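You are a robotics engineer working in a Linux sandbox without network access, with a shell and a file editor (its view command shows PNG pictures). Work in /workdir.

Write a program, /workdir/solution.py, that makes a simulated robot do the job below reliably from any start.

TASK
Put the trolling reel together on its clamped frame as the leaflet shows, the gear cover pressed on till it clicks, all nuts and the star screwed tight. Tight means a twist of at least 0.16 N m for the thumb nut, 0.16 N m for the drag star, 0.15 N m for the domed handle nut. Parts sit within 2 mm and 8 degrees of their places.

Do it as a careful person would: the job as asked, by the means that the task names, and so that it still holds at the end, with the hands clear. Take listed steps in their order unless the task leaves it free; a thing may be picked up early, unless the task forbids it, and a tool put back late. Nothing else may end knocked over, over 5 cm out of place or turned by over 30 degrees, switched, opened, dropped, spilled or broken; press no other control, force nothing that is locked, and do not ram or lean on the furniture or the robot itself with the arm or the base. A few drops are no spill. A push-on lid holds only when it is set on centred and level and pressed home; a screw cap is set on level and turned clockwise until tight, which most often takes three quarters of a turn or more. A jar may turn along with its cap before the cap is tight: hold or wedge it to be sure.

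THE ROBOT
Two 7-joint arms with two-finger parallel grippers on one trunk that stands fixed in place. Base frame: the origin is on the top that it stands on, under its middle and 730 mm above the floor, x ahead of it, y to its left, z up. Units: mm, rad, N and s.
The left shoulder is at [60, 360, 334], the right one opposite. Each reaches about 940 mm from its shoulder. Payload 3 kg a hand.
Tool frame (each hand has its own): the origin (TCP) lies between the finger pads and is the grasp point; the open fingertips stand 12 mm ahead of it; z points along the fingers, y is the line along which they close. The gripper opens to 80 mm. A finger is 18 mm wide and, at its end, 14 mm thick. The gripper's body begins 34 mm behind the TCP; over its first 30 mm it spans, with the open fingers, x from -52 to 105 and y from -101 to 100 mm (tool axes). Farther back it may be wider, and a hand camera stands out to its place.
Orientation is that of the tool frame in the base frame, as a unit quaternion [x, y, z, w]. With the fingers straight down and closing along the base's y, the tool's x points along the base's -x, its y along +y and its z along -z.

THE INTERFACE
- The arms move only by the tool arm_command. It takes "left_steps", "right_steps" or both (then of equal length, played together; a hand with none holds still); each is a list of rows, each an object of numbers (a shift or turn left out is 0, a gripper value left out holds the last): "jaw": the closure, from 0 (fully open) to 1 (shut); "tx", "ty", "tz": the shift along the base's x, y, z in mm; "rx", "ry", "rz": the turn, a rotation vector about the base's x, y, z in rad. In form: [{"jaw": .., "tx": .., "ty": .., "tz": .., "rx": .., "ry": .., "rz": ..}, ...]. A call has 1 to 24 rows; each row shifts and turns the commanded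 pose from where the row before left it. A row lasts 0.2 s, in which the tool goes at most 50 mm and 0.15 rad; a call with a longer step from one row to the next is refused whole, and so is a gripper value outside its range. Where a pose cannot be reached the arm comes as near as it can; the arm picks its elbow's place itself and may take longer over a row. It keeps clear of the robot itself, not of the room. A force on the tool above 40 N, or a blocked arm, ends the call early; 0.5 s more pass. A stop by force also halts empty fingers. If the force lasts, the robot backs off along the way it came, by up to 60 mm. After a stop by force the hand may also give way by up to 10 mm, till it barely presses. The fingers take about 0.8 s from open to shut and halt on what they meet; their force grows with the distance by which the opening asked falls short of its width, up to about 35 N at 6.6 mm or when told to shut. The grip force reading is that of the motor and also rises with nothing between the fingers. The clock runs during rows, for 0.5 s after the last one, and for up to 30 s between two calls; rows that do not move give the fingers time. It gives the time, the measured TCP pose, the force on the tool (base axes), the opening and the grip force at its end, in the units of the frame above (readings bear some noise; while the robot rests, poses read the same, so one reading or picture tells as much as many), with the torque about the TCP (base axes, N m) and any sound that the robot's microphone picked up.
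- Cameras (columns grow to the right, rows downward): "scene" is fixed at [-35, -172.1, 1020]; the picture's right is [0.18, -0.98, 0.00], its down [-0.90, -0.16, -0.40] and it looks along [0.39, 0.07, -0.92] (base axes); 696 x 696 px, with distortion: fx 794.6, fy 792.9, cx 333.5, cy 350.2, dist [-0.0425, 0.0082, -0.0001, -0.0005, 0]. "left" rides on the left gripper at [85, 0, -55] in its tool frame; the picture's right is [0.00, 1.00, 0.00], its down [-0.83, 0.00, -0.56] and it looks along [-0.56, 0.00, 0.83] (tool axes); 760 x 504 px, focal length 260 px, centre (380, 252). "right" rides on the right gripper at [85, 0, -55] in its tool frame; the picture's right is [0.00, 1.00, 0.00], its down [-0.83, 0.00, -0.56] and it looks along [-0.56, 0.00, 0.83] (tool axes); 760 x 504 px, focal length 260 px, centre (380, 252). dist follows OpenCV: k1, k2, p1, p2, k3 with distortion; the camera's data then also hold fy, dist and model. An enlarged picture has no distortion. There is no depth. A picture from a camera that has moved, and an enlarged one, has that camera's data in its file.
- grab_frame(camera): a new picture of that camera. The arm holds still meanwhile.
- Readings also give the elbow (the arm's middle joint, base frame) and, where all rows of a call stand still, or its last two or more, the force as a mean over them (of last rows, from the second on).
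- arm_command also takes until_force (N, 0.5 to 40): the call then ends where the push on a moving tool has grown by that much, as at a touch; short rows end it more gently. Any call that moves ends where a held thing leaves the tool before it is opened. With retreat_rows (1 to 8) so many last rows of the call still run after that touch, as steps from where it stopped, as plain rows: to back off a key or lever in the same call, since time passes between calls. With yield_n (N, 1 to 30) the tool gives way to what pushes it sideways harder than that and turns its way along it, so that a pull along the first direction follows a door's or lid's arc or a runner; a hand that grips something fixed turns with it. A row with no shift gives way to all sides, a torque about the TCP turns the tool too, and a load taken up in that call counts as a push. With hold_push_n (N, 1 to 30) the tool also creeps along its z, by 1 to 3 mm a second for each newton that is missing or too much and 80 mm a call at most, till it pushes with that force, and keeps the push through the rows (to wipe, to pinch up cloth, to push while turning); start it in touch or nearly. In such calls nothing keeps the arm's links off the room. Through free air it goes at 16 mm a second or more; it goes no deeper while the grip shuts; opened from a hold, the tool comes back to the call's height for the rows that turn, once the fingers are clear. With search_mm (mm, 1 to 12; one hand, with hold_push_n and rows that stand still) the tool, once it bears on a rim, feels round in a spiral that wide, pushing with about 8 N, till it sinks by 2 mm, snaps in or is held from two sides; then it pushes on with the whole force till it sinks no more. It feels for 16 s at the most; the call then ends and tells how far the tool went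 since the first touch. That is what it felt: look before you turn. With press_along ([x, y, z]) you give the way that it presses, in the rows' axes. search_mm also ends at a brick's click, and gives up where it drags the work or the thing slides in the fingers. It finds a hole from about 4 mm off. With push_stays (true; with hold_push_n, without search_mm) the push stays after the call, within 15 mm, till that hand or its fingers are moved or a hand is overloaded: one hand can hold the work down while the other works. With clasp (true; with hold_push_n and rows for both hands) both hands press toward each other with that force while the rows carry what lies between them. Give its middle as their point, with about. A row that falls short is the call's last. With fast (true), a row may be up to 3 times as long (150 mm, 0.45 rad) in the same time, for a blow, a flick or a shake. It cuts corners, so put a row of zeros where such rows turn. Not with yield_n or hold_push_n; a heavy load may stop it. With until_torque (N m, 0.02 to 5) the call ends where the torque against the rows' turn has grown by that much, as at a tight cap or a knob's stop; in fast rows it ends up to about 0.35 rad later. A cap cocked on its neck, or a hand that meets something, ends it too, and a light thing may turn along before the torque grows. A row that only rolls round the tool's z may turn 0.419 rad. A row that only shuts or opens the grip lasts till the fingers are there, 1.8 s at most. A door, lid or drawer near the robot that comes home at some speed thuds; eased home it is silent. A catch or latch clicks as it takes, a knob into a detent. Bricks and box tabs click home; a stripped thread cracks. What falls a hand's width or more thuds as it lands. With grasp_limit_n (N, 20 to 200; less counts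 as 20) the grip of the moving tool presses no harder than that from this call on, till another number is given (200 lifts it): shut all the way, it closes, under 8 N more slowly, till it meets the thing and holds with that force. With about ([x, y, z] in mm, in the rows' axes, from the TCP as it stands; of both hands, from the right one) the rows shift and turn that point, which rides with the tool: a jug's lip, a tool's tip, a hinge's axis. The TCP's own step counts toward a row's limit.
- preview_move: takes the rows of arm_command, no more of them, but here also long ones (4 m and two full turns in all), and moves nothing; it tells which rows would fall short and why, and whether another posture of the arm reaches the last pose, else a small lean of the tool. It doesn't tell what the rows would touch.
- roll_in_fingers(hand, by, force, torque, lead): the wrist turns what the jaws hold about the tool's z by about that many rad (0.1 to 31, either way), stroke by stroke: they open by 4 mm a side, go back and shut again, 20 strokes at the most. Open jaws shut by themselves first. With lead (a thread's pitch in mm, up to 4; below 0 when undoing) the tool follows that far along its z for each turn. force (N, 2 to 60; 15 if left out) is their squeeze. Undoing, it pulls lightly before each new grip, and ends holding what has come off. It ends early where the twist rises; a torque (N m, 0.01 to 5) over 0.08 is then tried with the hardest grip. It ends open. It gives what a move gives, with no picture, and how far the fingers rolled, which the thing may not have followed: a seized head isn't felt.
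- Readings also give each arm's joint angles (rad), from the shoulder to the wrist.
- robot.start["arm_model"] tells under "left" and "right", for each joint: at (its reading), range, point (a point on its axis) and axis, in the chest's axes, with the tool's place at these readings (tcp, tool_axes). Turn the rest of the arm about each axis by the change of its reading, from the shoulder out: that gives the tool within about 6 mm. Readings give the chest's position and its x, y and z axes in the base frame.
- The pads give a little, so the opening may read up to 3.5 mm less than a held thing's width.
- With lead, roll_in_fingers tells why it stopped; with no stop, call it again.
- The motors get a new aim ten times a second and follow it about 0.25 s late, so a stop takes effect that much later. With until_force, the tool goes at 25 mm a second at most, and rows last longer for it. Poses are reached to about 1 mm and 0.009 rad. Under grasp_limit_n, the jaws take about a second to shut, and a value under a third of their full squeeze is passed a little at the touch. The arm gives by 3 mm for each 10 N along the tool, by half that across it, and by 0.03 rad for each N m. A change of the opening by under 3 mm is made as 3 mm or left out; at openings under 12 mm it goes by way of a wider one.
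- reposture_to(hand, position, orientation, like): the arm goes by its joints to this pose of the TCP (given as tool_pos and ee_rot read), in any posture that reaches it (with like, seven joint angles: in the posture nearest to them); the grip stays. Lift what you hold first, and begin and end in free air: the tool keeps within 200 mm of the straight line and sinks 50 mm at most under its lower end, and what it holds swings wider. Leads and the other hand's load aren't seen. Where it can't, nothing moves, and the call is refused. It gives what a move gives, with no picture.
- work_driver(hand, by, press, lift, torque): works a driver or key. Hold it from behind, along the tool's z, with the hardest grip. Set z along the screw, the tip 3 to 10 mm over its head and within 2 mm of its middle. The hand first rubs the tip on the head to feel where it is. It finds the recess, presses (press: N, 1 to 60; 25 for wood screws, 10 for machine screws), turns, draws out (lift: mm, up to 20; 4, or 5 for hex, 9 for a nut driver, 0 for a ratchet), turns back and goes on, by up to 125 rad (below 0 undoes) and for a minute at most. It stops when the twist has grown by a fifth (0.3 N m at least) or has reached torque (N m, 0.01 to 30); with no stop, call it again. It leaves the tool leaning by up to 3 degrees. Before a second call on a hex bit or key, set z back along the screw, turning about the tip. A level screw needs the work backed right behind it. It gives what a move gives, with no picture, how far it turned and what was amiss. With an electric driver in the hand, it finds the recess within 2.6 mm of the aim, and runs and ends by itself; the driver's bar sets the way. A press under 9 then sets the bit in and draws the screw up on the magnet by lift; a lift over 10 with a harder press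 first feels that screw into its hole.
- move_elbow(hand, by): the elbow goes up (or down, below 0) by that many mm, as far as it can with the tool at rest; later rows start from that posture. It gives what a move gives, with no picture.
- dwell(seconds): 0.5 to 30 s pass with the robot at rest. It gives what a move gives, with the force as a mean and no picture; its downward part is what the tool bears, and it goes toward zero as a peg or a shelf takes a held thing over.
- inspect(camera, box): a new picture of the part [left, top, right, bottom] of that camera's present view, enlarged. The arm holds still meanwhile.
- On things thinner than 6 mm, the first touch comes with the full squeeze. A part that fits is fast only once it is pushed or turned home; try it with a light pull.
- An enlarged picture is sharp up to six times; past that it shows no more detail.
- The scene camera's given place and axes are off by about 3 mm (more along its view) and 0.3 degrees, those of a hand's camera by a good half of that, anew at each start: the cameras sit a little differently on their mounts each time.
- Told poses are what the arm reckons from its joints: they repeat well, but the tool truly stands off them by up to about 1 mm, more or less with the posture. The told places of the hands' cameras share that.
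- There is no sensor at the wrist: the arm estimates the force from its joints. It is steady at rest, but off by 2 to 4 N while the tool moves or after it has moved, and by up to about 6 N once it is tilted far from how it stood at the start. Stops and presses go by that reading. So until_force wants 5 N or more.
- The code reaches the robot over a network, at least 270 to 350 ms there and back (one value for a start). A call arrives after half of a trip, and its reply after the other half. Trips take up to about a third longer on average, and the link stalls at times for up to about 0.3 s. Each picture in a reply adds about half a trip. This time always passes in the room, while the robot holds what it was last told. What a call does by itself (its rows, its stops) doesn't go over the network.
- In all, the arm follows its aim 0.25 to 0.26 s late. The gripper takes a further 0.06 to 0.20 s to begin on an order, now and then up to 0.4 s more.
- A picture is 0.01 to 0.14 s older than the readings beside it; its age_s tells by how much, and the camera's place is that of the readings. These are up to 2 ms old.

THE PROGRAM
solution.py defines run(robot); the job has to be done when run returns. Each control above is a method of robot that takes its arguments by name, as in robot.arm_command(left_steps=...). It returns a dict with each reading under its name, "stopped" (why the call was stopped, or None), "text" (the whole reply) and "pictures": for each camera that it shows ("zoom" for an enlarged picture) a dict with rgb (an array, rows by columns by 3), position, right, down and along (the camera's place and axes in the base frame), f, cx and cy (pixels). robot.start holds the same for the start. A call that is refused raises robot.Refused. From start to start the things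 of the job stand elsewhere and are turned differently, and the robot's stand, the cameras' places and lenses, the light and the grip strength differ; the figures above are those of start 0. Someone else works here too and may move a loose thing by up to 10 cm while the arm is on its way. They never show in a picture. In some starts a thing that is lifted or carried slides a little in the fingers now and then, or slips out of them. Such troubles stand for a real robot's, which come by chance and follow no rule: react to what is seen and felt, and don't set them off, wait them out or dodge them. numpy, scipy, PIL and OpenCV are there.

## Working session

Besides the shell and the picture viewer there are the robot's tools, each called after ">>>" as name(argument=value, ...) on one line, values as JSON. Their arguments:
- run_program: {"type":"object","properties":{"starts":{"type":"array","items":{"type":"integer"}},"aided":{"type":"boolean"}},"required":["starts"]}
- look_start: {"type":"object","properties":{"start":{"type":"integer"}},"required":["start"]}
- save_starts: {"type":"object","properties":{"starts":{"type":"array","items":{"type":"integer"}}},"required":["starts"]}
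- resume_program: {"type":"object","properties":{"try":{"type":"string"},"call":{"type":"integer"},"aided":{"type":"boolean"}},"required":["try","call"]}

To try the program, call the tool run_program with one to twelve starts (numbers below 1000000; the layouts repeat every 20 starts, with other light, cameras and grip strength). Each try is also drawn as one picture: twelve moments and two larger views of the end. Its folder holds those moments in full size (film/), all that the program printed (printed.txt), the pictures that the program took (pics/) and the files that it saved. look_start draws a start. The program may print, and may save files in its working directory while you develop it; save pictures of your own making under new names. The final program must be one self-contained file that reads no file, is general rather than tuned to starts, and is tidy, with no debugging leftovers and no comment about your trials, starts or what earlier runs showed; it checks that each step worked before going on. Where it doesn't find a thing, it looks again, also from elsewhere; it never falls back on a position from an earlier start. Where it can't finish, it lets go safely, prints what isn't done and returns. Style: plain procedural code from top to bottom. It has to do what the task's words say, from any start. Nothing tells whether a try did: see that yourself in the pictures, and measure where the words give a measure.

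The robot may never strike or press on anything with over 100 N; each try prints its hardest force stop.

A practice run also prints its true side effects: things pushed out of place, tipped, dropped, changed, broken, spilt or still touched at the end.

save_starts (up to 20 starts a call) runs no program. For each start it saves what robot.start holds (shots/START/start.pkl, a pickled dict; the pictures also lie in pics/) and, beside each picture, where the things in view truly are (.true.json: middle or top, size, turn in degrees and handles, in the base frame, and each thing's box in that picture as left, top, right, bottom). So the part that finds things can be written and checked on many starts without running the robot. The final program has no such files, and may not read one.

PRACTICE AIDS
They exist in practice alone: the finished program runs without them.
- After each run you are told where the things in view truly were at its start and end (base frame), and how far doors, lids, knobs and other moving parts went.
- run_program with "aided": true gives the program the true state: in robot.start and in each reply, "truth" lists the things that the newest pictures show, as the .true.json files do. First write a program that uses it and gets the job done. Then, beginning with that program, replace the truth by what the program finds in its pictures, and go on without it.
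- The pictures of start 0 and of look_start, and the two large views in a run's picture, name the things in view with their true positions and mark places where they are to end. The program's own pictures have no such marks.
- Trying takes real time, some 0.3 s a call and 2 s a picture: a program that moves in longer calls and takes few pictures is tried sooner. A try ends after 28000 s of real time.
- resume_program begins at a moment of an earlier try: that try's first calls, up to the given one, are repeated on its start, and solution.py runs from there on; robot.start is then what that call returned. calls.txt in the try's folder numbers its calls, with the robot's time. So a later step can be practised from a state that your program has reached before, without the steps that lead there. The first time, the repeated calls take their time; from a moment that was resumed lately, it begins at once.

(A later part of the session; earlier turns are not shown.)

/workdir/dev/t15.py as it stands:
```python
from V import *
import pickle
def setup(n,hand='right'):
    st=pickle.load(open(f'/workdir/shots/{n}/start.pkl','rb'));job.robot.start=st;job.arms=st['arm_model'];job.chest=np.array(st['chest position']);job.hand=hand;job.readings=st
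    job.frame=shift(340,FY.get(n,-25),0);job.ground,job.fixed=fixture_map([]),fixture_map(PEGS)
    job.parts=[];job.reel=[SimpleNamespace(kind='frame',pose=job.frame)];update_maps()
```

```bash
cd /workdir/dev; cat src/a_head.py src/e_plan.py
```

```text
"""Puts the trolling reel together on its clamped frame, in the order of the leaflet.

Every part is found by laying the edges of its model over pictures from the hand's camera. A part that lies
badly is first stood upright on a free spot. Each part is looked at again before it is gripped, while it is held
and after it is put on. Lengths are in mm, angles in rad, poses are 4 x 4 matrices in the base frame.
"""
from itertools import product
from types import SimpleNamespace

import cv2
import numpy as np
from scipy.spatial.transform import Rotation

job = SimpleNamespace()  # what is known so far: readings, the frame's pose, the parts and the obstacle maps
DEG = np.pi / 180


class Setback(Exception):
    """A step did not work out."""


# ---------------------------------------------------------------------------------------------------- poses

def shift(x=0.0, y=0.0, z=0.0):
    pose = np.eye(4)
    pose[:3, 3] = x, y, z
    return pose


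def turn(x=0.0, y=0.0, z=0.0):
    """The pose of a turn by the rotation vector (x, y, z)."""
    pose = np.eye(4)
    pose[:3, :3] = cv2.Rodrigues(np.array([x, y, z], float))[0]
    return pose


def turned_about(point, vector):
    return shift(*point) @ turn(*vector) @ shift(*-np.asarray(point))


def placed(pose, points):
    return np.asarray(points, float) @ pose[:3, :3].T + pose[:3, 3]


def inverse(pose):
    return np.linalg.inv(pose)


def difference(start, goal):
    """The shift and the rotation vector that lead from one pose to another."""
    return goal[:3, 3] - start[:3, 3], Rotation.from_matrix(goal[:3, :3] @ start[:3, :3].T).as_rotvec()


def yaw_of(pose):
    return np.arctan2(-pose[0, 1], pose[1, 1])


def norm(vectors):
    return np.linalg.norm(vectors, axis=-1)


def unit(vectors):
    return vectors / np.maximum(norm(vectors), 1e-9)[..., None]


def wrapped(angle, period=2 * np.pi):
    return (angle + period / 2) % period - period / 2


def grid(*axes):
    return np.stack(np.meshgrid(*axes, indexing="ij"), -1).reshape(-1, len(axes)).astype(float)


def downward(yaw, pitch=0.0):
    """The tool pointing down, pitched about its closing line. A pitch above zero lifts the camera's side."""
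    return turn(z=yaw) @ turn(y=np.pi + pitch)



# ---------------------------------------------------------------------------------------------------- planning

YAWS = np.arange(0, 360, 15)
ENDS, SIDES = np.array([90, 270]), np.array([0, 180])  # turns of the tool that close it along a part's x, or along its y
# Ways to hold each part: turns of the tool, the place between the pads, the fingertips' height over the part's bottom.
# A part is put on the reel in the first of its ways; the others serve to get it out of a tight place.
GRIPS = {"foot": [(np.r_[ENDS, SIDES], (0, 0), 40)], "pillar": [(YAWS, (0, 0), 39)], "spool": [(YAWS, (0, 0), 68)],
         "head plate": [(YAWS, SHAFT, 35)], "thumb nut": [(YAWS, (0, 0), 2.5)], "main gear": [(YAWS, (0, 0), 1.5)],
         "pinion": [(YAWS, (0, 0), 2.5)], "black washer": [(YAWS, (0, 0), -2)], "steel washer": [(YAWS, (0, 0), -2)],
         "sleeve": [(YAWS, (0, 0), 3)], "star": [(YAWS[::4], (0, 0), 1.5)], "domed nut": [(YAWS, (0, 0), 2.5)],
         "cover": [(np.r_[SIDES, SIDES + 12, SIDES - 12], (0, 0), 15),
                   (np.r_[SIDES + 24, SIDES - 24], (0, 0), 11), (np.r_[ENDS, ENDS + 15, ENDS - 15], (-8.3, 0), 11)],
         "handle": [(ENDS, (0, 0), 0.5), *[(YAWS, (0, y), 10) for y in (-48, 48)]]}
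PITCHES = (0, 10, -10, 20, -20, 30, -30, 38, -38, 45, -45, 48, 52, -52, 58)
SIDE_PITCHES = (75, -75, 90, -90, 105, -105, -125, -132, 160, -160, 180)  # for parts that lie or are upside down
ROUND = ("pillar", "spool", "thumb nut", "main gear", "pinion", "black washer", "steel washer", "sleeve", "star", "domed nut")
TWIST, SIXTH = 0.17, 60 * DEG  # the torque in N m that counts as tight, and the turn from one arm of the star to the next
LEAST_PITCH, MOST_LEAN = -18, 24  # at a lower pitch the camera meets the table; a part set down with more lean may fall over


def leaflet_steps():
    """The leaflet's steps, in order.

    Each has its part's seat, the depth by which the part is let down on to it and how far it may be left to slide by
    itself. A threaded part also has its thread's lead and the height that it is then screwed down by.
    """
    steps = [("foot", RODS[0], 30, 75, 0), *[("pillar", rod, 30, 75, 10) for rod in RODS[1:]], ("spool", (0, 0), 21, 76, 0),
             ("head plate", (0, 0), 86, 27, 0), *[("thumb nut", rod, 99, 6, 0, 0.8, 5) for rod in RODS],
             ("main gear", SHAFT, 96, 60, 24), ("pinion", (0, 0), 94, 19, 14), ("black washer", SHAFT, 106, 50, 18),
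             ("steel washer", SHAFT, 109, 47, 15), ("sleeve", SHAFT, 112, 44, 9), ("cover", SHAFT, 95.5, 61, 4),
             ("star", SHAFT, 134, 22, 0, 1.0, 6), ("handle", SHAFT, 142.5, 14, 0), ("domed nut", SHAFT, 152, 4, 0, 1.0, 6)]
    return [SimpleNamespace(kind=kind, seat=job.frame @ shift(*place, height), depth=depth, drop=drop, thread=thread, part=None)
            for kind, place, height, depth, drop, *thread in steps]


def grip_pose(place, tips, yaw, pitch):
    """The tool's pose on a part. From above, the fingers' lowest corner is at the height of the tips."""
    if abs(pitch) > 60 * DEG:
        return shift(*place, tips + 7) @ downward(yaw, pitch) @ shift(z=-8)
    depth = 12 - 7 * np.cos(pitch) ** 4  # where the part's axis crosses the middle of the pads
    return (shift(*place, tips + (12 - depth) * np.cos(pitch) + 9 * abs(np.sin(pitch))) @ downward(yaw, pitch)
            @ shift(z=-depth))


def pinched(kind, grip):
    """The part's width between the pads, or 0 if they miss it or if the hand would touch it elsewhere."""
    points = placed(inverse(grip), SHAPES[kind].skin)
    near = (np.abs(points - [0, 0, 1.75]) < [9, 42, 9.75]).all(1)
    if near.sum() < 8 or abs(points[near, 1].max() + points[near, 1].min()) > 3:
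        return 0
    width = np.ptp(points[near, 1])
    boxes = np.vstack([finger_boxes(width + 2), np.add(HAND_BOXES, [[-3], [3]])])
    return 0 if ((points[:, None] > boxes[:, 0]) & (points[:, None] < boxes[:, 1])).all(2).any() else width


def grips_on(part):
    """The grips that suit the part as it lies, each with the tool's pose over it.

    The standing foot may also be taken askew; it then turns as the fingers shut.
    """
    shape, top, ways = SHAPES[part.kind], body(part)[:, 2].max(), []
    ground = np.where(job.heights < middle_of(part)[2], job.heights, job.ground)
    ends = [part.pose] + [part.pose @ turned_about(shape.middle * [0, 0, 1], (np.pi, 0, 0))] * (part.kind in REVERSIBLE)
    standing = max(end[2, 2] for end in ends) > 0.7
    skews = (0, 15, -15, 28, -28, 38, -38) if standing and part.kind == "foot" else [0]
    for end, skew, (number, (yaws, place, height)) in product(ends, skews, enumerate(GRIPS[part.kind])):
        end = end @ turn(z=skew * DEG)
        for yaw, pitch in product(ENDS if skew else yaws, PITCHES + (() if standing else SIDE_PITCHES)):
            grip = grip_pose(place, height, yaw * DEG, pitch * DEG)
            if (end @ grip)[2, 2] > -0.45 or abs((end @ grip)[2, 1]) > 0.3 or not (width := pinched(part.kind, grip)):
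                continue
            tips = grid([-9, 0, 9], np.outer([-1, 1], width / 2 + np.array([0, 7, 14, 20])).ravel(), [12])
            rise = max(0.0, 0.7 - headroom(ground, (end @ grip)[None], tips)[0])
            pose = shift(z=rise) @ end @ grip
            if rise == 0 or abs(pinched(part.kind, inverse(end) @ pose) - width) < 2:
                over = shift(z=max(24, top + 12 - placed(pose, tips)[:, 2].min())) @ pose
                ways.append(SimpleNamespace(end=end, grip=inverse(end) @ pose, over=over, width=width, yaw=yaw, pitch=pitch,
                                            span=2 * round(width / 2 + abs(skew) / 4), rise=rise, final=number == 0 and abs(pitch) <= 52,
                                            cost=10 * np.arccos(min(-pose[2, 2], 1)) + 10 * abs(pose[2, 1]) + rise / 3 + abs(skew) / 3))
    return ways


def picks(ways):
    """Those of the grips that the working hand can get to, each with its opening and cost; the cheapest first."""
    found = []
    for span, play_room in product({way.span for way in ways}, (14, 7)):
        alike, opening = [way for way in ways if way.span == span], min(span + play_room, 80)
        poses = np.array([np.linspace(way.end @ way.grip, way.over, 3) for way in alike])
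        joints, grade = graded(poses, (min(way.width for way in alike), opening))
        costs = effort(poses[:, 2], joints[:, 2]) + 10 / grade.min(1).clip(1, 8) + (14 - play_room) / 5
        found += [SimpleNamespace(**{**vars(way), "hand": job.hand, "opening": opening, "cost": way.cost + cost})
                  for way, cost, margins, angles in zip(alike, costs, grade, joints) if margins.min() and np.ptp(angles[:, 6]) < 1]
    return sorted(found, key=lambda way: way.cost)


def puts(seats, depth, drop, grip, width):
    """The ways to let a part down on to one of the seats, the cheapest first. Each tells how far short to let go."""
    shorts = np.unique(np.linspace(0, drop, 4))
    poses = np.array([[shift(z=rise) @ seat @ grip for rise in (*shorts, (drop + depth) / 2, depth + 10)] for seat in seats])
    joints, grade = graded(poses, (width, width + 7))
    ways = []
    for seat, angles, margins, cost in zip(seats, joints, grade, effort(poses[:, -1], joints[:, -1])):
        ways += [SimpleNamespace(seat=seat, short=short, cost=cost + 10 / min(margins[number:].min(), 8) + short / 5)
                 for number, short in enumerate(shorts) if margins[number:].min() and np.ptp(angles[number:, 6]) < 1]
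    return sorted(ways, key=lambda way: way.cost)


def reel_puts(step, grip, width):
    turns = YAWS if step.kind in ROUND else SIDES if step.kind == "handle" else [0]
    return puts([step.seat @ turn(z=yaw * DEG) for yaw in turns], step.depth, step.drop, grip, width)


def by_hands(function, *given):
    """The ways that the function finds for either hand, the cheapest first. A change of hands costs extra."""
    working, ways = job.hand, []
    for job.hand in HANDS:
        ways += [SimpleNamespace(**{**vars(way), "hand": job.hand, "cost": way.cost + 0.5 * (job.hand != working)})
                 for way in function(*given)]
    job.hand = working
    return sorted(ways, key=lambda way: way.cost)


def direct_picks(grips, step):
    """The picks from which the working hand can go on to put the part on the reel, with the cost of both."""
    found, put_costs = [], {}
    for way in picks([way for way in grips if way.final]):
        if found and way.cost > min(other.cost for other in found) - 1:
            break
        key = (way.pitch, 0 if step.kind in ROUND else way.yaw)
        if key not in put_costs:
            put_costs[key] = [put.cost for put in reel_puts(step, way.grip, way.width)[:1]]
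        found += [SimpleNamespace(**{**vars(way), "cost": way.cost + cost + abs(way.pitch) / 20, "spot": None}) for cost in put_costs[key]]
    return found


def free_spots(kind, near):
    """Level places with room for a part of this kind, apart from each other and from hard places; open ones near the point first."""
    size = int(SHAPES[kind].radius + 8) // 2 * 2 + 1
    level = cv2.dilate(job.maps[2], np.ones((size, size))) == cv2.erode(job.ground, np.ones((size, size)))
    rooms = [np.minimum(MAP_CELL * cv2.distanceTransform(np.uint8(job.maps[2] < top), cv2.DIST_L2, 3), 130) for top in (12, 32)]
    spots = placed(job.frame, grid(np.arange(-200, 171, 10), np.arange(-330, 291, 10), [0]))
    spots[:, 2] = job.ground[cells(spots)]
    reach = norm(spots[:, :2] - shoulder(job.hand)[:2])
    costs = norm(spots - near) / 150 - sum(rooms)[cells(spots)] / 40 + (np.abs(reach - 550) - 200).clip(0) / 20
    found = []
    for spot in spots[np.argsort(costs)]:
        if (level[cells(spot)] and spot[2] < 10 and all(norm(spot - other) > 70 for other in found)
                and all(norm(spot - other) > 170 for other in job.hard_places)):
            found.append(spot)
    return found


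def tipping(pitch, rest):
    """How far to turn a part about the closing line to set it down upright (0), on its side (90) or upside down (180).

    The part is held at the pitch. In a steep grip it is set down leaning, and rights itself. None if that is too much.
    """
    tip = min((rest, -rest), key=lambda tip: abs(wrapped(pitch + tip - 20, 360)))
    held = wrapped(pitch + tip, 360)
    return tip + np.clip(LEAST_PITCH - held, 0, MOST_LEAN) if -52 <= held <= 58 else None


def aside_puts(kind, spot, grip, width, tip):
    """The ways to set a part down on a spot, turned by the tip about the closing line. Tall parts are stood straight."""
    shape = SHAPES[kind]
    pose = turn(*(0 if kind in TALL and abs(tip) < 45 else tip * DEG) * grip[:3, 1]) @ shift(*-shape.middle)
    pose[2, 3] -= placed(pose, shape.skin)[:, 2].min()
    return puts([shift(*spot) @ turn(z=yaw * DEG) @ pose for yaw in YAWS], 25, 0, grip, width)


def at_rest(kind, pose):
    """The pose that a part takes when it is let go in this one."""
    shape, axis = SHAPES[kind], pose[:3, 2]
    righted = unit(axis * ([0, 0, 1] if abs(axis[2]) > 0.7 else [1, 1, 0]))
    level = turned_about(placed(pose, shape.middle), unit(np.cross(axis, righted)) * np.arccos(min(axis @ righted, 1))) @ pose
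    return shift(z=placed(pose, shape.skin)[:, 2].min() - placed(level, shape.skin)[:, 2].min()) @ level


def aside_picks(grips, part, step, rest):
    """The best pick to set the part down in that rest, at a spot from which it can go on to the reel or to a better rest."""
    ways = picks([way for way in grips if tipping(way.pitch, rest) is not None])
    ways = sorted({(way.pitch, way.final): way for way in reversed(ways)}.values(), key=lambda way: way.cost)
    found = []
    for number, spot in enumerate(free_spots(part.kind, part.pose[:3, 3])[:8]):
        options = [(way, aside_puts(part.kind, spot, way.grip, way.width, tipping(way.pitch, rest))) for way in ways[:3]]
        for way, put in [(way, put) for way, some in options for put in some[:1 if part.kind in ROUND and not rest else 12:3]][:5]:
            later = grips_on(SimpleNamespace(kind=part.kind, pose=at_rest(part.kind, put.seat)))
            onward = (by_hands(picks, [grip for grip in later if tipping(grip.pitch, rest - 90) is not None]) if rest
                      else by_hands(direct_picks, later, step))
            found += [SimpleNamespace(**{**vars(way), "cost": way.cost + put.cost + then.cost, "spot": put.seat}) for then in onward[:1]]
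            if onward and onward[0].cost < 10 + 3 * number:
                return found
    return found


def plan_for(part, step, aside):
    """The best way to take the part: for the reel if that can be done, or else to set it down elsewhere, as upright as may be."""
    update_maps(without=part)
    ways = []
    for offset in (0, 5, -5) if part.kind in ROUND and part.kind != "star" else [0]:  # finer turns of the tool, where needed
        grips = [] if ways else grips_on(SimpleNamespace(kind=part.kind, pose=part.pose @ turn(z=offset * DEG)))
        if grips:
            ways = [] if aside else by_hands(direct_picks, grips, step)
            for rest in (0, 90, 180)[:1 + round(np.arccos(np.clip(max(way.end[2, 2] for way in grips), -1, 1)) / (90 * DEG))]:
                if not ways or not rest and ways[0].cost > 24:
                    ways += by_hands(aside_picks, grips, part, step, rest)
    update_maps()
    return min(ways, key=lambda way: way.cost, default=None)


def shut_in(part):
    """Whether the part will be much harder to take than now, once the reel has grown up to its step."""
    before = job.steps[:max(number for number, step in enumerate(job.steps) if step.kind == part.kind)]
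    grips, parts, reel, costs = grips_on(part), job.parts, job.reel, []
    later = [other for other in parts if other.kind == part.kind or all(step.kind != other.kind for step in before)]
    for job.parts, job.reel in ((later, [SimpleNamespace(kind=step.kind, pose=step.seat) for step in before]), (parts, reel)):
        update_maps(without=part)
        costs.append(min([way.cost for way in by_hands(picks, grips)], default=99))
    return costs[0] > costs[1] + 4


def screw_grip(step, height, yaw, pitch):
    """The tool's pose for screwing the step's part, which stands at this height.

    The fingertips keep clear of the handle under the domed nut, and an upright hand passes over the shaft beside a thumb nut.
    """
    _, place, tips = GRIPS[step.kind][0]
    lowest = step.seat[2, 3] + (3.5 if step.kind == "thumb nut" and not pitch else -1 if step.kind == "domed nut" else -10)
    return shift(*step.seat[:2, 3]) @ grip_pose(place, max(height + tips, lowest), yaw, pitch)


def strokes(step, opening):
    """The clear strokes for screwing the step's part: pitch, first yaw and sweep. The cheapest come first."""
    pose, spacing = step.part.pose, 60 if step.kind == "star" else 5  # the fingers go between the star's arms
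    yaws, found = yaw_of(pose) + np.arange(0, 360, 5) * DEG, []
    for pitch in np.array([0, 10, -10, 15, -15, 20, -20, 25, -25, 30, -30]) * DEG:
        poses = np.array([[screw_grip(step, step.seat[2, 3] + rise, yaw, pitch) for rise in (-step.thread[1], 0, 20)] for yaw in yaws])
        joints, grade = graded(poses, opening)
        costs = effort(poses[:, 2], joints[:, 2]) / 2 + 20 * abs(pitch)
        for margin, first in product((4, 2), range(0, len(yaws), spacing // 5)):
            clear = (grade.min(1) >= margin) & (np.abs(joints[:, 0, 6] - np.roll(joints[:, 0, 6], 1)) < 1)
            sweep = 5 * (np.argmin(np.r_[clear[first - np.arange(61)], False]) - 1) // spacing * spacing
            if sweep >= 15:
                found.append(SimpleNamespace(pitch=pitch, yaw=yaws[first], sweep=sweep * DEG, cost=costs[first] + 400 / sweep + 24 / margin))
    return sorted(found, key=lambda stroke: stroke.cost)
```

```bash
cd /workdir/dev; cat src/g_job.py
```

```text
# ---------------------------------------------------------------------------------------------------- handling

def holds(width):
    return abs(reading("grip_width") + 1.1 - width) < 3 + width / 12


def check_hold():
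    if not holds(job.held.width):
        raise Setback(f"the {job.held.part.kind} is not in the hand as it should be")


def unlist(part):
    job.parts, job.reel = [[other for other in parts if other is not part] for parts in (job.parts, job.reel)]


def take(part, way, views):
    """Grips the part, after a last look from right above it, and lifts it clear."""
    travel(way.over, way.opening)
    last = picture(middle_of(part), SHAPES[part.kind].radius + 10)
    if refined(part.kind, part.pose, [last], [1.5, 1.5, 0.5, 0.01, 0.01, 0.03], (3, 1.5, 0.7))[1] < 0.2:
        raise Setback(f"the {part.kind} has moved")
    change = refined(part.kind, part.pose, [*views, last], [2, 2, 1, 0.003, 0.003, 0.03], (2, 1, 0.6))[0] @ inverse(part.pose)
    goal = change @ way.end @ way.grip
    settle(change @ way.over)
    for _ in range(2):
        if tool()[2, 3] > goal[2, 3] + 3:
            play(rows_between(tool(), shift(z=4) @ goal, 5) + rows_down(6 if way.rise else 4, 1), until_force=7)
    if tool()[2, 3] > goal[2, 3] + 3:
        raise Setback(f"the fingers met something on their way down to the {part.kind}")
    play([jaw_row(0)])
    off_x, _, off_z = (inverse(goal) @ tool())[:3, 3]
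    if not holds(way.width) or play(rows_between(goal, change @ way.over, 8), until_force=20)["stopped"] and holds(way.width):
        play([jaw_row(way.opening)])
        raise Setback(f"the {part.kind} did not come with the hand")
    job.held = SimpleNamespace(part=part, grip=way.grip @ shift(x=off_x, z=off_z), width=way.width)
    unlist(part)
    update_maps()
    check_hold()


def has_slid():
    """Looks at the part in the hand, corrects the grip and tells whether that has changed by much."""
    kind, hand, held = job.held.part.kind, tool(), inverse(job.held.grip)
    views = [picture(placed(hand @ held, SHAPES[kind].middle), SHAPES[kind].radius + 6)]
    snug = [refined(kind, hand @ shift(z / 4, y, z) @ held, views, [0.5, 0.7, 0.8, 0.015, 0.015, 0.015], (1.5, 0.8, 0.5), axes=hand[:3, :3])
            for y, z in grid((0, -1, 1), (0, -1.3, 1.3))]
    slid = [refined(kind, hand @ shift(x, y, z) @ turn(y=pitch) @ held, views, [3, 1, 3, 0.08, 0.15, 0.08], (4, 2, 1, 0.5), axes=hand[:3, :3])
            for x, y, z, pitch in grid((-5, 0, 5), (-1, 1), (0, 5), (-0.5, -0.25, 0, 0.25, 0.5))]
    found = max(snug + [(pose, 0.8 * score) for pose, score in slid], key=lambda pair: pair[1])[0]
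    job.held.grip = inverse(found) @ hand
    move, spin = difference(hand @ held, found)
    return norm(move) > 3 or norm(spin) > 0.1


def let_go():
    """Opens the fingers a little and draws them up and away. Gives the part, in the pose that it was left in."""
    part, opening = job.held.part, max(job.held.width, reading("grip_width")) + 7
    part.pose, job.held = tool() @ inverse(job.held.grip), None
    play([jaw_row(opening)])
    play(rows_down(-22, 8))
    return part


def set_aside(spot, unsure=False):
    """Sets the held part down on a free spot."""
    travel(shift(z=35) @ spot @ job.held.grip)
    has_slid()
    settle(shift(z=15) @ spot @ job.held.grip)
    play(rows_down(20, 1.5), until_force=6)
    part = let_go()
    part.pose = at_rest(part.kind, part.pose)
    part.dropped = bool(unsure or part.pose[2, 2] < 0.7)
    job.dropped |= {part.kind} if part.dropped else set()
    job.parts.append(part)
    update_maps()


def let_down(height):
    """Feels the held part down till the tool is at the height, and tells whether it got there."""
    for _ in range(2):
        play(rows_down(tool()[2, 3] - height + 1.5, 2), until_force=7)
        check_hold()
        if tool()[2, 3] > height + 2.2:
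            play(rows_down(0, 1) * 3, hold_push_n=10, search_mm=3, press_along=[0, 0, -1])
        if tool()[2, 3] < height + 2.2:
            return True
    return False


def add_to_reel(part, step, seat):
    unlist(part)
    step.part, part.pose = part, seat
    job.reel.append(part)
    update_maps()


def put_on(step):
    """Carries the held part to its seat, lets it down on to it and lets go."""
    job.clicked = False
    for _ in range(5):
        ways = reel_puts(step, job.held.grip, job.held.width)
        if not ways:
            break
        seat = ways[0].seat
        travel(shift(z=step.depth + 10) @ seat @ job.held.grip)
        check_hold()
        if has_slid():
            continue
        settle(shift(z=step.depth + 3) @ seat @ job.held.grip)
        if let_down((seat @ job.held.grip)[2, 3] + ways[0].short):
            return add_to_reel(let_go(), step, seat)
        checked(play(rows_down(tool()[2, 3] - (seat @ job.held.grip)[2, 3] - step.depth - 10, 8)))
    raise Setback(f"the {step.kind} does not go on")


def fetch(part, aside=False):
    """Takes the part with the hand that suits it best, to the reel or else to a free spot. Tells whether there was a way."""
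    step = min([step for step in job.steps if step.kind == part.kind], key=lambda step: bool(step.part))
    way = plan_for(part, step, aside)
    for _ in range(3):
        use(way.hand if way else nearest_hand(middle_of(part)))
        views = examine(part)
        way = plan_for(part, step, aside)
        if not way:
            break
        if way.hand == job.hand:
            take(part, way, views)
            if way.spot is None:
                put_on(step)
            else:
                set_aside(way.spot)
            return True
    return False


def make_room(part):
    """Moves away the nearest neighbour of a part that the hand cannot get at."""
    job.hard_places.append(middle_of(part))
    neighbours = sorted(job.parts, key=lambda other: norm(middle_of(other) - middle_of(part)))[1:]
    if not any(fetch(other, True) for other in neighbours if norm(middle_of(other) - middle_of(part)) < 170):
        job.stale = True
        raise Setback(f"the hand cannot get at the {part.kind}")


def lose(part):
    """Notes that a part has to be looked for anew, round the place where it was last."""
    unlist(part)
    job.lost.append((part.kind, middle_of(part)))
    job.dropped.add(part.kind)


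def recover():
    """Gets the hand free after a setback. What it still holds is set down, on a free spot if one can be got to."""
    update_maps()
    for spot in free_spots(job.held.part.kind, tool()[:3, 3])[:8] if job.held else ():
        if job.held and reading("grip_width") > 3:
            kind, grip = job.held.part.kind, job.held.grip
            tips = [tipping(np.arctan2(grip[2, 0], -grip[2, 2]) / DEG, rest) for rest in (0, 90, 180)]
            ways = [way for tip in tips if tip is not None for way in aside_puts(kind, spot, grip, job.held.width, tip)]
            if ways:
                attempt(set_aside, ways[0].seat, True)
    if job.held:
        if reading("grip_width") > 3:
            play(rows_down(tool()[2, 3], 4), until_force=6)
        lose(let_go())
    else:
        play([jaw_row(reading("grip_width") + 8)] * int(reading("grip_force") > 8) + rows_down(-25, 8))


def attempt(action, *given):
    """Tries an action once and tells whether it worked. The pose that the hand was after is shunned if it did not."""
    try:
        action(*given)
        return True
    except Setback as reason:
        print(f"Setback: {reason}.")
        job.failures.append((job.hand, job.aim))
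        return False


def persist(action, *given, tries=16):
    """Tries an action again and again, and tells whether it worked in the end."""
    for _ in range(tries):
        if attempt(action, *given):
            return True
        attempt(recover)
    return False


# ---------------------------------------------------------------------------------------------------- fastening

def give_up_seat(step, reason):
    lose(step.part)
    step.part = None
    raise Setback(f"the {step.kind} {reason}")


def check_seat(step):
    """Makes sure by sight that the step's part is on its seat. Of a threaded part, it notes how far down and round it is."""
    way_down, views = step.thread[1] if step.thread else 0, []
    for _ in range(2):
        views = two_looks(middle_of(step.part), SHAPES[step.kind].radius + 10, 40 * DEG, views)
        pose, score = seen_on_reel(step, views, np.arange(-way_down, step.depth, 1.5 if step.thread else 3))
        if score > 0.5 and -way_down - 2.3 < pose[2, 3] - step.seat[2, 3] < 2.3:
            step.part.pose = pose if step.thread else step.part.pose
            return
    give_up_seat(step, "is not on its seat")


def click_home(step):
    """Presses the cover down with the fingertips on both sides of the sleeve, harder each time, till it clicks."""
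    poses = np.array([step.seat @ shift(z=66) @ downward(yaw * DEG) for yaw in YAWS])
    for force, pace in ((22, 1), (32, 1), (40, 1), (40, 3)):
        if not job.clicked:
            use(nearest_hand(step.seat[:3, 3]))
            settle(shift(z=-24) @ poses[travel_to_best(poses, np.zeros(len(poses)), 25)])
            play(rows_down(27, pace), until_force=force)
            checked(play(rows_down(-30, 8)))
    if not job.clicked:
        give_up_seat(step, "does not click")


def screw(step, stroke, opening):
    """Turns the step's part clockwise, stroke by stroke, and tells whether it was felt to be tight.

    The last strokes are short rolls that feel the twist, which a pitched hand cannot make. On a tight nut the pads
    slip, but not on the star, so that is rolled from a turn earlier.
    """
    part, (lead, way_down) = step.part, step.thread
    home = step.seat[2, 3] - way_down
    left = 2 * np.pi * np.clip(part.pose[2, 3] - home, 0, way_down) / lead
    travel(shift(z=20) @ screw_grip(step, part.pose[2, 3], stroke.yaw, stroke.pitch), opening)
    if passable_share([screw_grip(step, home, stroke.yaw - share, stroke.pitch) for share in np.linspace(0, stroke.sweep, 12)]) < 1:
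        raise Setback(f"the arm cannot get round the {step.kind}")
    checked(play(rows_down(20, 4), until_force=10))
    tight = False
    while not tight and left > -5 * np.pi:
        plain = stroke.sweep if stroke.pitch else (left + (-2 if step.kind == "star" else 0.8) * np.pi) // SIXTH * SIXTH
        sweep = min(stroke.sweep, max(plain, SIXTH))
        shares = np.linspace(0, sweep, 1 + int(np.ceil(sweep / (0.145 if stroke.pitch else 0.4))))
        heights = home + (left - shares).clip(0) * lead / 2 / np.pi
        poses = [screw_grip(step, height, stroke.yaw - share, stroke.pitch) for height, share in zip(heights, shares)]
        rows = [rows_between(*pair, twist=1)[0] for pair in zip(poses, poses[1:])]
        if plain > 0:
            stop = play(rows_between(tool(), poses[0]) + [jaw_row(0)] + rows, until_torque=0.5)["stopped"]
            if not opening - 22 < reading("grip_width") < opening - 4 or "force" in (stop or ""):
                raise Setback(f"the fingers do not get round with the {step.kind}")
            tight = bool(stop) and step.kind == "star"
        else:
            checked(play(rows_between(tool(), poses[0])))
            reply = call("roll_in_fingers", hand=job.hand, by=sweep, force=60, torque=TWIST, lead=lead)
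            tight = "rose to the torque" in reply["text"]
        done = np.argmin([row_count(tool(), other) for other in poses])
        left -= max(shares[done], sweep / 2)
        part.pose[2, 3] = heights[done]
        back = [{key: -value for key, value in row.items()} for row in rows[:done]][::-1]
        checked(play([jaw_row(opening)] + ([] if tight else back)))
    checked(play(rows_down(-20, 8)))
    return tight


def tighten(step):
    """Screws the step's part down till it is tight and seen to be home. One that was home and is turned on is tight too."""
    opening, nearly_home = 62 if step.kind == "star" else 29, step.seat[2, 3] - step.thread[1] + 1.6
    for _ in range(4):
        update_maps(without=step.part)
        ways = by_hands(strokes, step, opening)
        update_maps()
        if not ways:
            break
        use(ways[0].hand)
        was_home = step.part.pose[2, 3] < nearly_home
        tight = screw(step, ways[0], opening) or was_home
        check_seat(step)
        if tight and step.part.pose[2, 3] < nearly_home:
            return update_maps()
    raise Setback(f"the {step.kind} does not get tight")


# ---------------------------------------------------------------------------------------------------- the job

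def get_ready():
    """Finds the frame, learns from it how both cameras sit, and lists the parts."""
    set_frame(find_frame())
    job.unseen = 105
    update_maps()
    first = nearest_hand(job.frame[:3, 3])
    use(HANDS[1 - HANDS.index(first)])
    other = calibrate()[0]
    use(first)
    pose, views = calibrate()
    job.biases[other_hand()] += (pose - other)[:3, 3]
    set_frame(pose)
    job.reel = [SimpleNamespace(kind="frame", pose=pose)]
    survey(views)


def catch_up():
    """Looks for lost parts, and over the whole workplace if the list of parts is still not right."""
    while job.lost:
        job.stale = not hunt(*job.lost.pop()) or job.stale
    if job.stale:
        survey()
        for kind in job.dropped:
            if any(step.kind == kind and not step.part for step in job.steps):
                hunt(kind, job.frame[:3, 3])


def on_seat(part, step):
    here, there = body(part), placed(step.seat, SHAPES[step.kind].skin)
    return np.abs([here.min(0) - there.min(0), here.max(0) - there.max(0)]).max() < 3


def bring(step):
    """Gets a part for the step on to its seat, by way of free spots if need be."""
    for _ in range(6):
        catch_up()
        parts = sorted([part for part in job.parts if part.kind == step.kind], key=lambda part: -part.score * (1 + part.dropped))
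        seated = [part for part in parts if on_seat(part, step)]  # a part that slipped out over its seat may have slid on
        if not parts:
            job.stale = True
            job.dropped.add(step.kind)
            raise Setback(f"the {step.kind} was not found")
        if seated:
            add_to_reel(seated[0], step, step.seat.copy())
        elif not any(fetch(part) for part in parts):
            make_room(parts[0])
        if step.part:
            return
    raise Setback(f"the {step.kind} does not come to lie well")


def clear_the_way():
    """Moves away the parts that the growing reel would shut in."""
    catch_up()
    for part in list(job.parts):
        if norm(middle_of(part) - job.frame[:3, 3]) < 220 and shut_in(part):
            fetch(part, True)


def do_step(step):
    """Does what is left of one step of the leaflet."""
    if not step.part:
        bring(step)
    check_seat(step)
    if step.kind == "cover":
        click_home(step)
    if step.thread:
        tighten(step)


def run(robot):
    vars(job).update(robot=robot, readings=robot.start, arms=robot.start["arm_model"], chest=np.array(robot.start["chest position"]),
                     mounts={hand: np.eye(4) for hand in HANDS}, biases={hand: np.zeros(3) for hand in HANDS},
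                     hand=HANDS[0], held=None, aim=np.eye(4), frame=np.eye(4), parts=[], reel=[], clicked=False,
                     failures=[], mistakes=[], hard_places=[], lost=[], dropped=set(), surveys=0, stale=False)
    ready = persist(get_ready)
    job.steps = leaflet_steps()
    left = list(job.steps)
    while ready and left:
        if left[0].kind == "head plate":
            persist(clear_the_way, tries=4)
        if not persist(do_step, left[0]):
            break
        left.pop(0)
    persist(park, tries=4)
    print("Not done: " + ", ".join(step.kind for step in left) if left else "The reel is put together.")
```

```bash
cd /workdir/dev; cat src/d_arm.py; cat t16.py
```

```text
# ---------------------------------------------------------------------------------------------------- the arm

HANDS = ("right", "left")
CAMERA = np.array([[0, -0.8266, -0.5628, 85], [1, 0, 0, 0], [0, -0.5628, 0.8266, -55], [0, 0, 0, 1]])
HAND_BOXES = [((-21, -101, -64), (21, 101, -34)), ((-32, -103, -104), (32, 103, -50)), ((-52, -22, -104), (-21, 22, -45)),
              ((32, -8, -92), (70, 8, -58)), ((66, -14, -80), (105, 14, -36))]
FINGER_BOXES = [((-9, 0, -8), (9, 14, 12)), ((-10.5, 5, -20), (10.5, 20, -8)), ((-10.5, 5, -34), (10.5, 27, -20))]
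HAND_CORNERS = np.array([(0, -100, -70), (0, 100, -70), (100, 0, -60), (0, 0, 0)])
MARGINS = (1, 2, 4, 8, 16)  # clearances that a pose is graded by


def call(name, **given):
    try:
        reply = getattr(job.robot, name)(**given)
    except job.robot.Refused as reason:
        raise Setback(f"the robot refused: {reason}") from None
    if "left_tool_pos" in reply:
        job.readings = reply
    job.clicked |= "snap" in reply["text"].partition("heard:")[2].partition("\n")[0]
    return reply


def reading(name):
    return np.array(job.readings[f"{job.hand}_{name}"], float)


def tool():
    pose = shift(*(reading("tool_pos") + job.biases[job.hand]))
    pose[:3, :3] = Rotation.from_quat(reading("ee_rot")).as_matrix()
    return pose


def other_hand():
    return HANDS[1 - HANDS.index(job.hand)]


def shoulder(hand):
    return np.add(job.arms[hand]["point"][0], job.chest)


def nearest_hand(point):
    return min(HANDS, key=lambda hand: norm(shoulder(hand) - point))


def chain(joints):
    """For rows of joint angles: the joints' axes, points on them and the tool's poses."""
    arm = job.arms[job.hand]
    poses = np.tile(shift(*job.chest), (len(joints), 1, 1))
    axes, points = [], []
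    for angles, axis, point in zip((joints - arm["at"]).T, unit(np.array(arm["axis"])), np.array(arm["point"])):
        axes.append(poses[:, :3, :3] @ axis)
        points.append(poses[:, :3, :3] @ point + poses[:, :3, 3])
        step = np.tile(np.eye(4), (len(joints), 1, 1))
        step[:, :3, :3] = Rotation.from_rotvec(np.outer(angles, axis)).as_matrix()
        step[:, :3, 3] = point - step[:, :3, :3] @ point
        poses = poses @ step
    home = shift(*arm["tcp"])
    home[:3, :3] = np.transpose(arm["tool_axes"])
    return np.stack(axes, 1), np.stack(points, 1), poses @ home


def postures(poses):
    """Joint angles with the elbow up for tool poses, and whether they reach them with some travel to spare."""
    poses = np.reshape(poses, (-1, 4, 4))
    side = 1 if job.hand == "right" else -1
    wrist = poses[:, :3, 3] - 207 * poses[:, :3, 2] - shoulder(job.hand)
    bearing = np.arctan2(wrist[:, 1], wrist[:, 0])
    joints = np.tile([0, 0.1, 0, 2.1, 0, 0.9, 0], (len(poses), 1))
    joints[:, 0] = side * bearing
    joints[:, 6] = side * (bearing - np.arctan2(-poses[:, 0, 1], poses[:, 1, 1]))
    for _ in range(20):
        axes, points, reached = chain(joints)
        error = np.c_[(poses - reached)[:, :3, 3] / 300,
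                      Rotation.from_matrix(poses[:, :3, :3] @ reached[:, :3, :3].transpose(0, 2, 1)).as_rotvec(),
                      -joints[:, 2]]
        slopes = np.concatenate([np.cross(axes, reached[:, None, :3, 3] - points) / 300, axes,
                                 np.tile(np.eye(7)[:, 2:3], (len(poses), 1, 1))], 2)
        step = np.linalg.solve(slopes @ slopes.transpose(0, 2, 1) + 1e-3 * np.eye(7), slopes @ error[..., None])[..., 0]
        joints += step / np.maximum(1, np.abs(step).max(1, keepdims=True) / 0.5)
    low, high = np.transpose(job.arms[job.hand]["range"])
    middle = (low[6] + high[6]) / 2
    joints[:, 6] = middle + wrapped(joints[:, 6] - middle)
    inside = (joints > low + [0.1, 0.1, 0, 0.35, 1.0, 0.7, 0.08]) & (joints < high - [0.1, 0.1, 0, 0.01, 1.0, 0.1, 0.08])
    return joints, inside.all(1) & (norm(error) < 0.01)


def box_skin(low, high, spacing):
    points = grid(*[np.linspace(a, b, int(np.ceil((b - a) / spacing)) + 1) for a, b in zip(low, high)])
    return points[((points == low) | (points == high)).any(1)]


def finger_boxes(opening, spared=0.0):
    """The boxes of both fingers, without a layer of their inner sides. A pair of openings gives all that they sweep."""
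    boxes = np.array(FINGER_BOXES, float)
    boxes[..., 1] = boxes[..., 1].clip(spared) + np.divide(opening, 2)
    return np.sort(np.vstack([boxes, boxes * [1, -1, 1]]), 1)


HAND_POINTS = np.vstack([box_skin(*box, 6) for box in HAND_BOXES] + [prism(-160, -104, circle(45)).edges[::2, 0]])


def update_maps(without=None):
    """Draws the obstacle maps anew from the fixtures and the parts, each widened by its margin."""
    job.heights = job.fixed.copy()
    for part in job.parts + job.reel:
        if part is not without:
            points = body(part)
            np.maximum.at(job.heights, cells(points), points[:, 2])
    job.maps = {margin: widened(np.maximum(job.heights, job.unseen), margin) for margin in MARGINS}
    job.link_maps = {}
    for hand in HANDS:
        (foot_x, foot_y), others = cells(shoulder(hand)), job.maps[16].copy()
        others[:foot_x + 56, foot_y - 60:foot_y + 60] = 0  # the arm keeps its links off its own foot by itself
        job.link_maps[hand] = cv2.dilate(others, np.ones((41, 41)))


def headroom(heights, poses, points):
    """How far the lowest of the points stays above the height map, for each pose."""
    gaps = []
    for some in np.array_split(poses, 1 + len(poses) // 64):
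        world = points @ some[:, :3, :3].transpose(0, 2, 1) + some[:, None, :3, 3]
        gaps.append((world[..., 2] - heights[cells(world)]).min(1))
    return np.concatenate(gaps)


def arm_clear(poses, joints):
    """In which of the poses the arm's links pass all obstacles, and arm and hand keep away from the other shoulder."""
    points = chain(joints)[1]
    links = np.stack([poses[:, :3, 3] - 210 * poses[:, :3, 2]]
                     + [points[:, 3] + share * (points[:, 4] - points[:, 3]) for share in (0.25, 0.5, 0.75, 1)], 1)
    corners = HAND_CORNERS @ poses[:, :3, :3].transpose(0, 2, 1) + poses[:, None, :3, 3]
    ahead, beside, above = np.moveaxis(links - shoulder(other_hand()), 2, 0)
    return ((links[..., 2] - job.link_maps[job.hand][cells(links)] > 60).all(1)
            & (np.hypot(ahead / np.interp(above, (-100, -15), (200, 260)), beside / 200) > 1).all(1)
            & (norm((corners - shoulder(other_hand())) * [1, 1, 0.8]) > 160).all(1))


def clearance(poses, joints, opening, load=None):
    """The widest of MARGINS by which hand, arm and load pass all obstacles in each pose, or 0."""
    free = arm_clear(poses, joints)
    grade = np.zeros(len(poses))
    for margin in MARGINS:
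        fingers = np.vstack([box_skin(*box, 4) for box in finger_boxes(opening, min(margin + 1.5, 13))])
        for shape, above in ((fingers, -0.6 if margin < 16 else 8), (HAND_POINTS, min(margin, 8)), (load, min(margin, 8))):
            if shape is not None and free.any():
                free[free] = headroom(job.maps[margin], poses[free], shape) > above
        grade[free] = margin
    return grade


def graded(poses, opening, load=None):
    """The postures for an array of poses of any shape, and their clearances, which are 0 out of reach."""
    flat = np.reshape(poses, (-1, 4, 4))
    joints, reached = postures(flat)
    grade = np.zeros(len(flat))
    if reached.any():
        grade[reached] = clearance(flat[reached], joints[reached], opening, load)
    return joints.reshape(*np.shape(poses)[:-2], 7), grade.reshape(np.shape(poses)[:-2])


def effort(poses, joints):
    """A cost for going to each pose. It grows with the joints' travel, near the elbow's limits and with each failure near that pose."""
    cost = np.abs(joints - reading("joint angles")).max(1) / 4 + 6 * (0.75 - joints[:, 3]).clip(0) + 30 * (joints[:, 3] - 2.9).clip(0)
    for hand, failed in job.failures:
        near, turned_alike, pitched_alike = [norm(poses[:, :3, column] - failed[:3, column]) < most for column, most in ((3, 60), (0, 0.6), (2, 0.1))]
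        cost += (hand == job.hand) * near * (1 + 3 * turned_alike * (1 + pitched_alike))
    return cost


def row_count(start, goal, pace=48.0, twist=0.145):
    move, spin = difference(start, goal)
    return max(norm(move) / pace, norm(spin) / twist)


def rows_between(start, goal, pace=48.0, twist=0.145):
    count = max(1, int(np.ceil(row_count(start, goal, pace, twist))))
    return [dict(zip(("tx", "ty", "tz", "rx", "ry", "rz"), np.hstack(difference(start, goal)) / count)) for _ in range(count)]


def rows_down(depth, pace):
    return rows_between(np.eye(4), shift(z=-depth), pace)


def jaw_row(opening):
    return {"jaw": 1 - min(opening, 80) / 80}


def play(rows, **how):
    """Runs rows of any number. The reply is that of the last call; a stop ends them."""
    for first in range(0, len(rows), 24):
        reply = call("arm_command", **{job.hand + "_steps": rows[first:first + 24]}, **how)
        if reply["stopped"]:
            break
    return reply


def checked(reply):
    if reply["stopped"]:
        raise Setback(f"the hand was stopped: {reply['stopped']}")


def settle(goal):
    """Takes the tool straight to a pose nearby, and corrects it till it is there."""
    for share in (1, 0.6, 0.5):
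        checked(play([{key: share * value for key, value in row.items()} for row in rows_between(tool(), goal)]))
        move, spin = difference(tool(), goal)
        if norm(move[:2]) < 0.6 and norm(spin) < 0.009:
            break
    if norm(move) > 3 or norm(spin) > 0.04:
        raise Setback("the hand fell short of its pose")


def corners(pose, joints, height):
    """Poses at the height over the given one, with their postures: right above it first, then aside and turned a little."""
    if pose[2, 3] >= height:
        return [(pose, joints)]
    point = pose[:3, 3]
    away, out = [unit((point - shoulder(hand)) * [1, 1, 0]) for hand in (nearest_hand(point), job.hand)]
    asides = [0 * away] + [far * way for far in (20, 45, 80, 130) for way in (away, unit(away + [1, 0, 0]), -out)]
    poses = np.array([shift(*(aside + [0, 0, height - point[2]])) @ turned_about(point, (0, 0, yaw)) @ pose
                      for yaw in (0, 0.5, -0.5) for aside in asides])
    found, reached = postures(poses)
    reached &= (np.abs(found[:, 6] - joints[6]) < 2) & arm_clear(poses, found)
    return list(zip(poses[reached], found[reached]))


def swing(first, last):
    """The tool's poses, about a row apart, while the joints go evenly from one posture to another."""
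    poses = chain(np.linspace(first, last, 21))[2]
    count = 20 * max(row_count(*pair) for pair in zip(poses, poses[1:]))
    return list(chain(np.linspace(first, last, int(1.1 * count) + 2)[1:])[2])


def passable_share(poses):
    """The share of the way through the poses that the robot itself finds it can go."""
    poses = [tool(), poses[0], *poses[1:-2][::1 + len(poses) // 20], *poses[-2:]]
    rows = [rows_between(*pair, 4000, 4)[0] for pair in zip(poses, poses[1:])]
    trouble = call("preview_move", **{job.hand + "_steps": rows})["text"].partition("fall short: row")[2]
    if "no clear posture" in trouble:
        raise Setback("the hand cannot reach its goal")
    return (int(trouble.replace(",", " ").split()[0]) - 1) / len(rows) if trouble else 1


def route(start, goal, opening, load):
    """The lowest clear way up, across by the joints and down: the poses from its first corner to its second."""
    def clear(poses, joints, width):
        aside = [norm(poses[:, :2, 3] - end[:2, 3]) + 100 * norm(poses[:, :3, 0] - end[:3, 0]) for end in (start, goal)]
        return (clearance(poses, joints, width, load) >= np.select([aside[0] < 5, np.minimum(*aside) < 30], [0, 1], margin)).all()

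    def legs(end, joints, width):
        return (pair for pair in corners(end, joints, height)[:12] if clear(np.linspace(end, pair[0], 20), np.linspace(joints, pair[1], 20), width))

    (first, last), reached = postures([start, goal])
    if not reached[0] or abs(first[6] - reading("joint angles")[6]) > 2:
        first = reading("joint angles")
    lowest, previews = 0, 0
    if norm(goal[:2, 3] - start[:2, 3]) > 130:  # a long way also passes over parts that may have been moved into it
        lowest = max([body(part)[:, 2].max() for part in job.parts] + [45]) + 12 + (15 if load is None else load[:, 2].max())
    for margin, height in product((16, 4), lowest + np.array([0, 40, 70, 110, 150, 190, 230, 280, 340, 400])):
        ups, downs = legs(start, first, reading("grip_width")), legs(goal, last, opening)
        up, down = next(ups, None), next(downs, None)
        while up and down and previews < 40:
            sweep = np.linspace(up[1], down[1], 8 + int(40 * np.abs(down[1] - up[1]).max()))
            if not clear(chain(sweep)[2], sweep, opening):
                break
            across = [up[0], *swing(up[1], down[1])[:-1], down[0]]
            share, previews = passable_share([*across, goal]), previews + 1
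            if share == 1:
                return across
            up, down = (next(ups, None), down) if share < 0.5 else (up, next(downs, None))
    raise Setback("there is no clear way for the hand")


def raise_elbow():
    if chain(postures(tool())[0])[1][0, 3, 2] - reading("elbow")[2] > 30:
        checked(call("move_elbow", hand=job.hand, by=300))


def travel(goal, opening=None):
    """Takes the tool to a pose by a clear way, with what it holds. Empty fingers go to the opening as it sets off."""
    job.aim, start = goal, tool()
    load = placed(inverse(job.held.grip), thinned(SHAPES[job.held.part.kind].skin, 3)) if job.held else None
    poses = route(start, goal, opening or reading("grip_width"), load)
    rows = rows_between(start, poses[0]) if poses[0][2, 3] > start[2, 3] else []
    if opening and abs(opening - reading("grip_width")) > 2:
        rows.append(jaw_row(opening))
    if rows:
        checked(play(rows))
    checked(play([row for pair in zip(poses, poses[1:]) for row in rows_between(*pair)]))
    raise_elbow()
    if row_count(tool(), poses[-1]) > 0.1:
        settle(poses[-1])
    if poses[-1][2, 3] > goal[2, 3]:
        checked(play(rows_between(tool(), goal)))


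def travel_to_best(poses, costs, opening=None, margin=4):
    """Goes to the cheapest of the poses that the hand can get to, and gives its number."""
    joints, grade = graded(poses, opening or reading("grip_width"))
    for _ in range(6):
        total = np.where(grade >= margin, costs + effort(poses, joints) + 8 / np.maximum(grade, 1), np.inf)
        if np.isinf(total.min()):
            break
        try:
            travel(poses[total.argmin()], opening)
            return total.argmin()
        except Setback:
            job.failures.append((job.hand, job.aim))
            grade[total.argmin()] = 0
            if job.readings["stopped"]:
                raise
    raise Setback("the hand found no place to go to")


def park():
    """Takes the working hand out of the way, to its own side, and farther back if the frame stands close to its shoulder."""
    side, foot = 1 if job.hand == "left" else -1, shoulder(job.hand)[:2]
    places = [(115, 600, 350)] * int(norm(job.frame[:2, 3] - foot) < 350) + [(bearing, 400, 400) for bearing in (85, 70, 55, 40, 25)]
    poses = [shift(*foot, height) @ turn(z=side * bearing * DEG) @ shift(x=out) @ downward(0) for bearing, out, height in places]
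    travel_to_best(np.array(poses), 2.0 * np.arange(len(poses)), margin=16)


def use(hand):
    if hand != job.hand:
        park()
        job.hand = hand
from t15 import *
import pickle
fits=[r for f in glob.glob('/tmp/cl?.pkl') for r in pickle.load(open(f,'rb'))]
def parts_of(n):
    P=true_parts(n)
    for p in P:
        if p.tilt>3 or p.kind in('cover','star'):
            r=[r for r in fits if r['n']==n and r['kind']==p.kind and norm(r['c']-p.centre)<2]
            if r:
                q=r[0]['pose'];p.pose=shift(*(p.centre-placed(q,SHAPES[p.kind].middle)))@q
    return P

def sequence(n,verbose=False):
    setup(n,'right');job.parts=parts_of(n);job.failures=[];out=[];T=time.time()
    steps=job.steps=leaflet_steps()
    for step in steps:
        if step.kind=='head plate':
            for p in job.parts:
                if p.kind!='head plate' and norm(p.pose[:2,3]-job.frame[:2,3])<220 and shut_in(p):
                    w=plan_for(p,[s for s in steps if s.kind==p.kind][0],True)
                    out.append(f"EARLY {p.kind}({p.centre[0]:.0f},{p.centre[1]:.0f}) "+(f"{w.hand[0]}{w.pitch}>({w.spot[0,3]:.0f},{w.spot[1,3]:.0f});" if w else 'NONE;'))
                    if w: p.pose=at_rest(p.kind,w.spot)
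        cand=[p for p in job.parts if p.kind==step.kind]
        if cand:
            p=cand[0];s=''
            for k in range(3):
                w=plan_for(p,step,False)
                if w is None: s+=' NONE';break
                job.hand=w.hand;s+=f" {w.hand[0]}{w.pitch}/{w.cost:.0f}"
                if w.spot is None: break
                s+=f">({w.spot[0,3]:.0f},{w.spot[1,3]:.0f})";p.pose=at_rest(p.kind,w.spot)
            if verbose or not((s[2]=='0' or s[2:4]=='10' or s[2:5]=='-10') and '>' not in s and w.cost<11): out.append(f"{p.kind}({p.centre[0]:.0f},{p.centre[1]:.0f}){'T' if p.tilt>3 else ''}:{s};")
            job.parts=[q for q in job.parts if q is not p]
        step.part=SimpleNamespace(kind=step.kind,pose=step.seat)
        if step.thread:
            update_maps();k=by_hands(strokes,step,62 if step.kind=='star' else 29)
            if not k: out.append('NOSTROKE '+step.kind)
            elif k[0].pitch or k[0].sweep<1.8: out.append(f"stroke {k[0].hand[0]} {k[0].pitch/DEG:.0f} {k[0].sweep/DEG:.0f};")
            if k: job.hand=k[0].hand
            step.part.pose=shift(z=-step.thread[1])@step.seat
        job.reel.append(step.part)
    print(n,'%.0fs'%(time.time()-T),' '.join(out),flush=True)
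if __name__=='__main__':
    for n in map(int,sys.argv[1:]): sequence(n)
```

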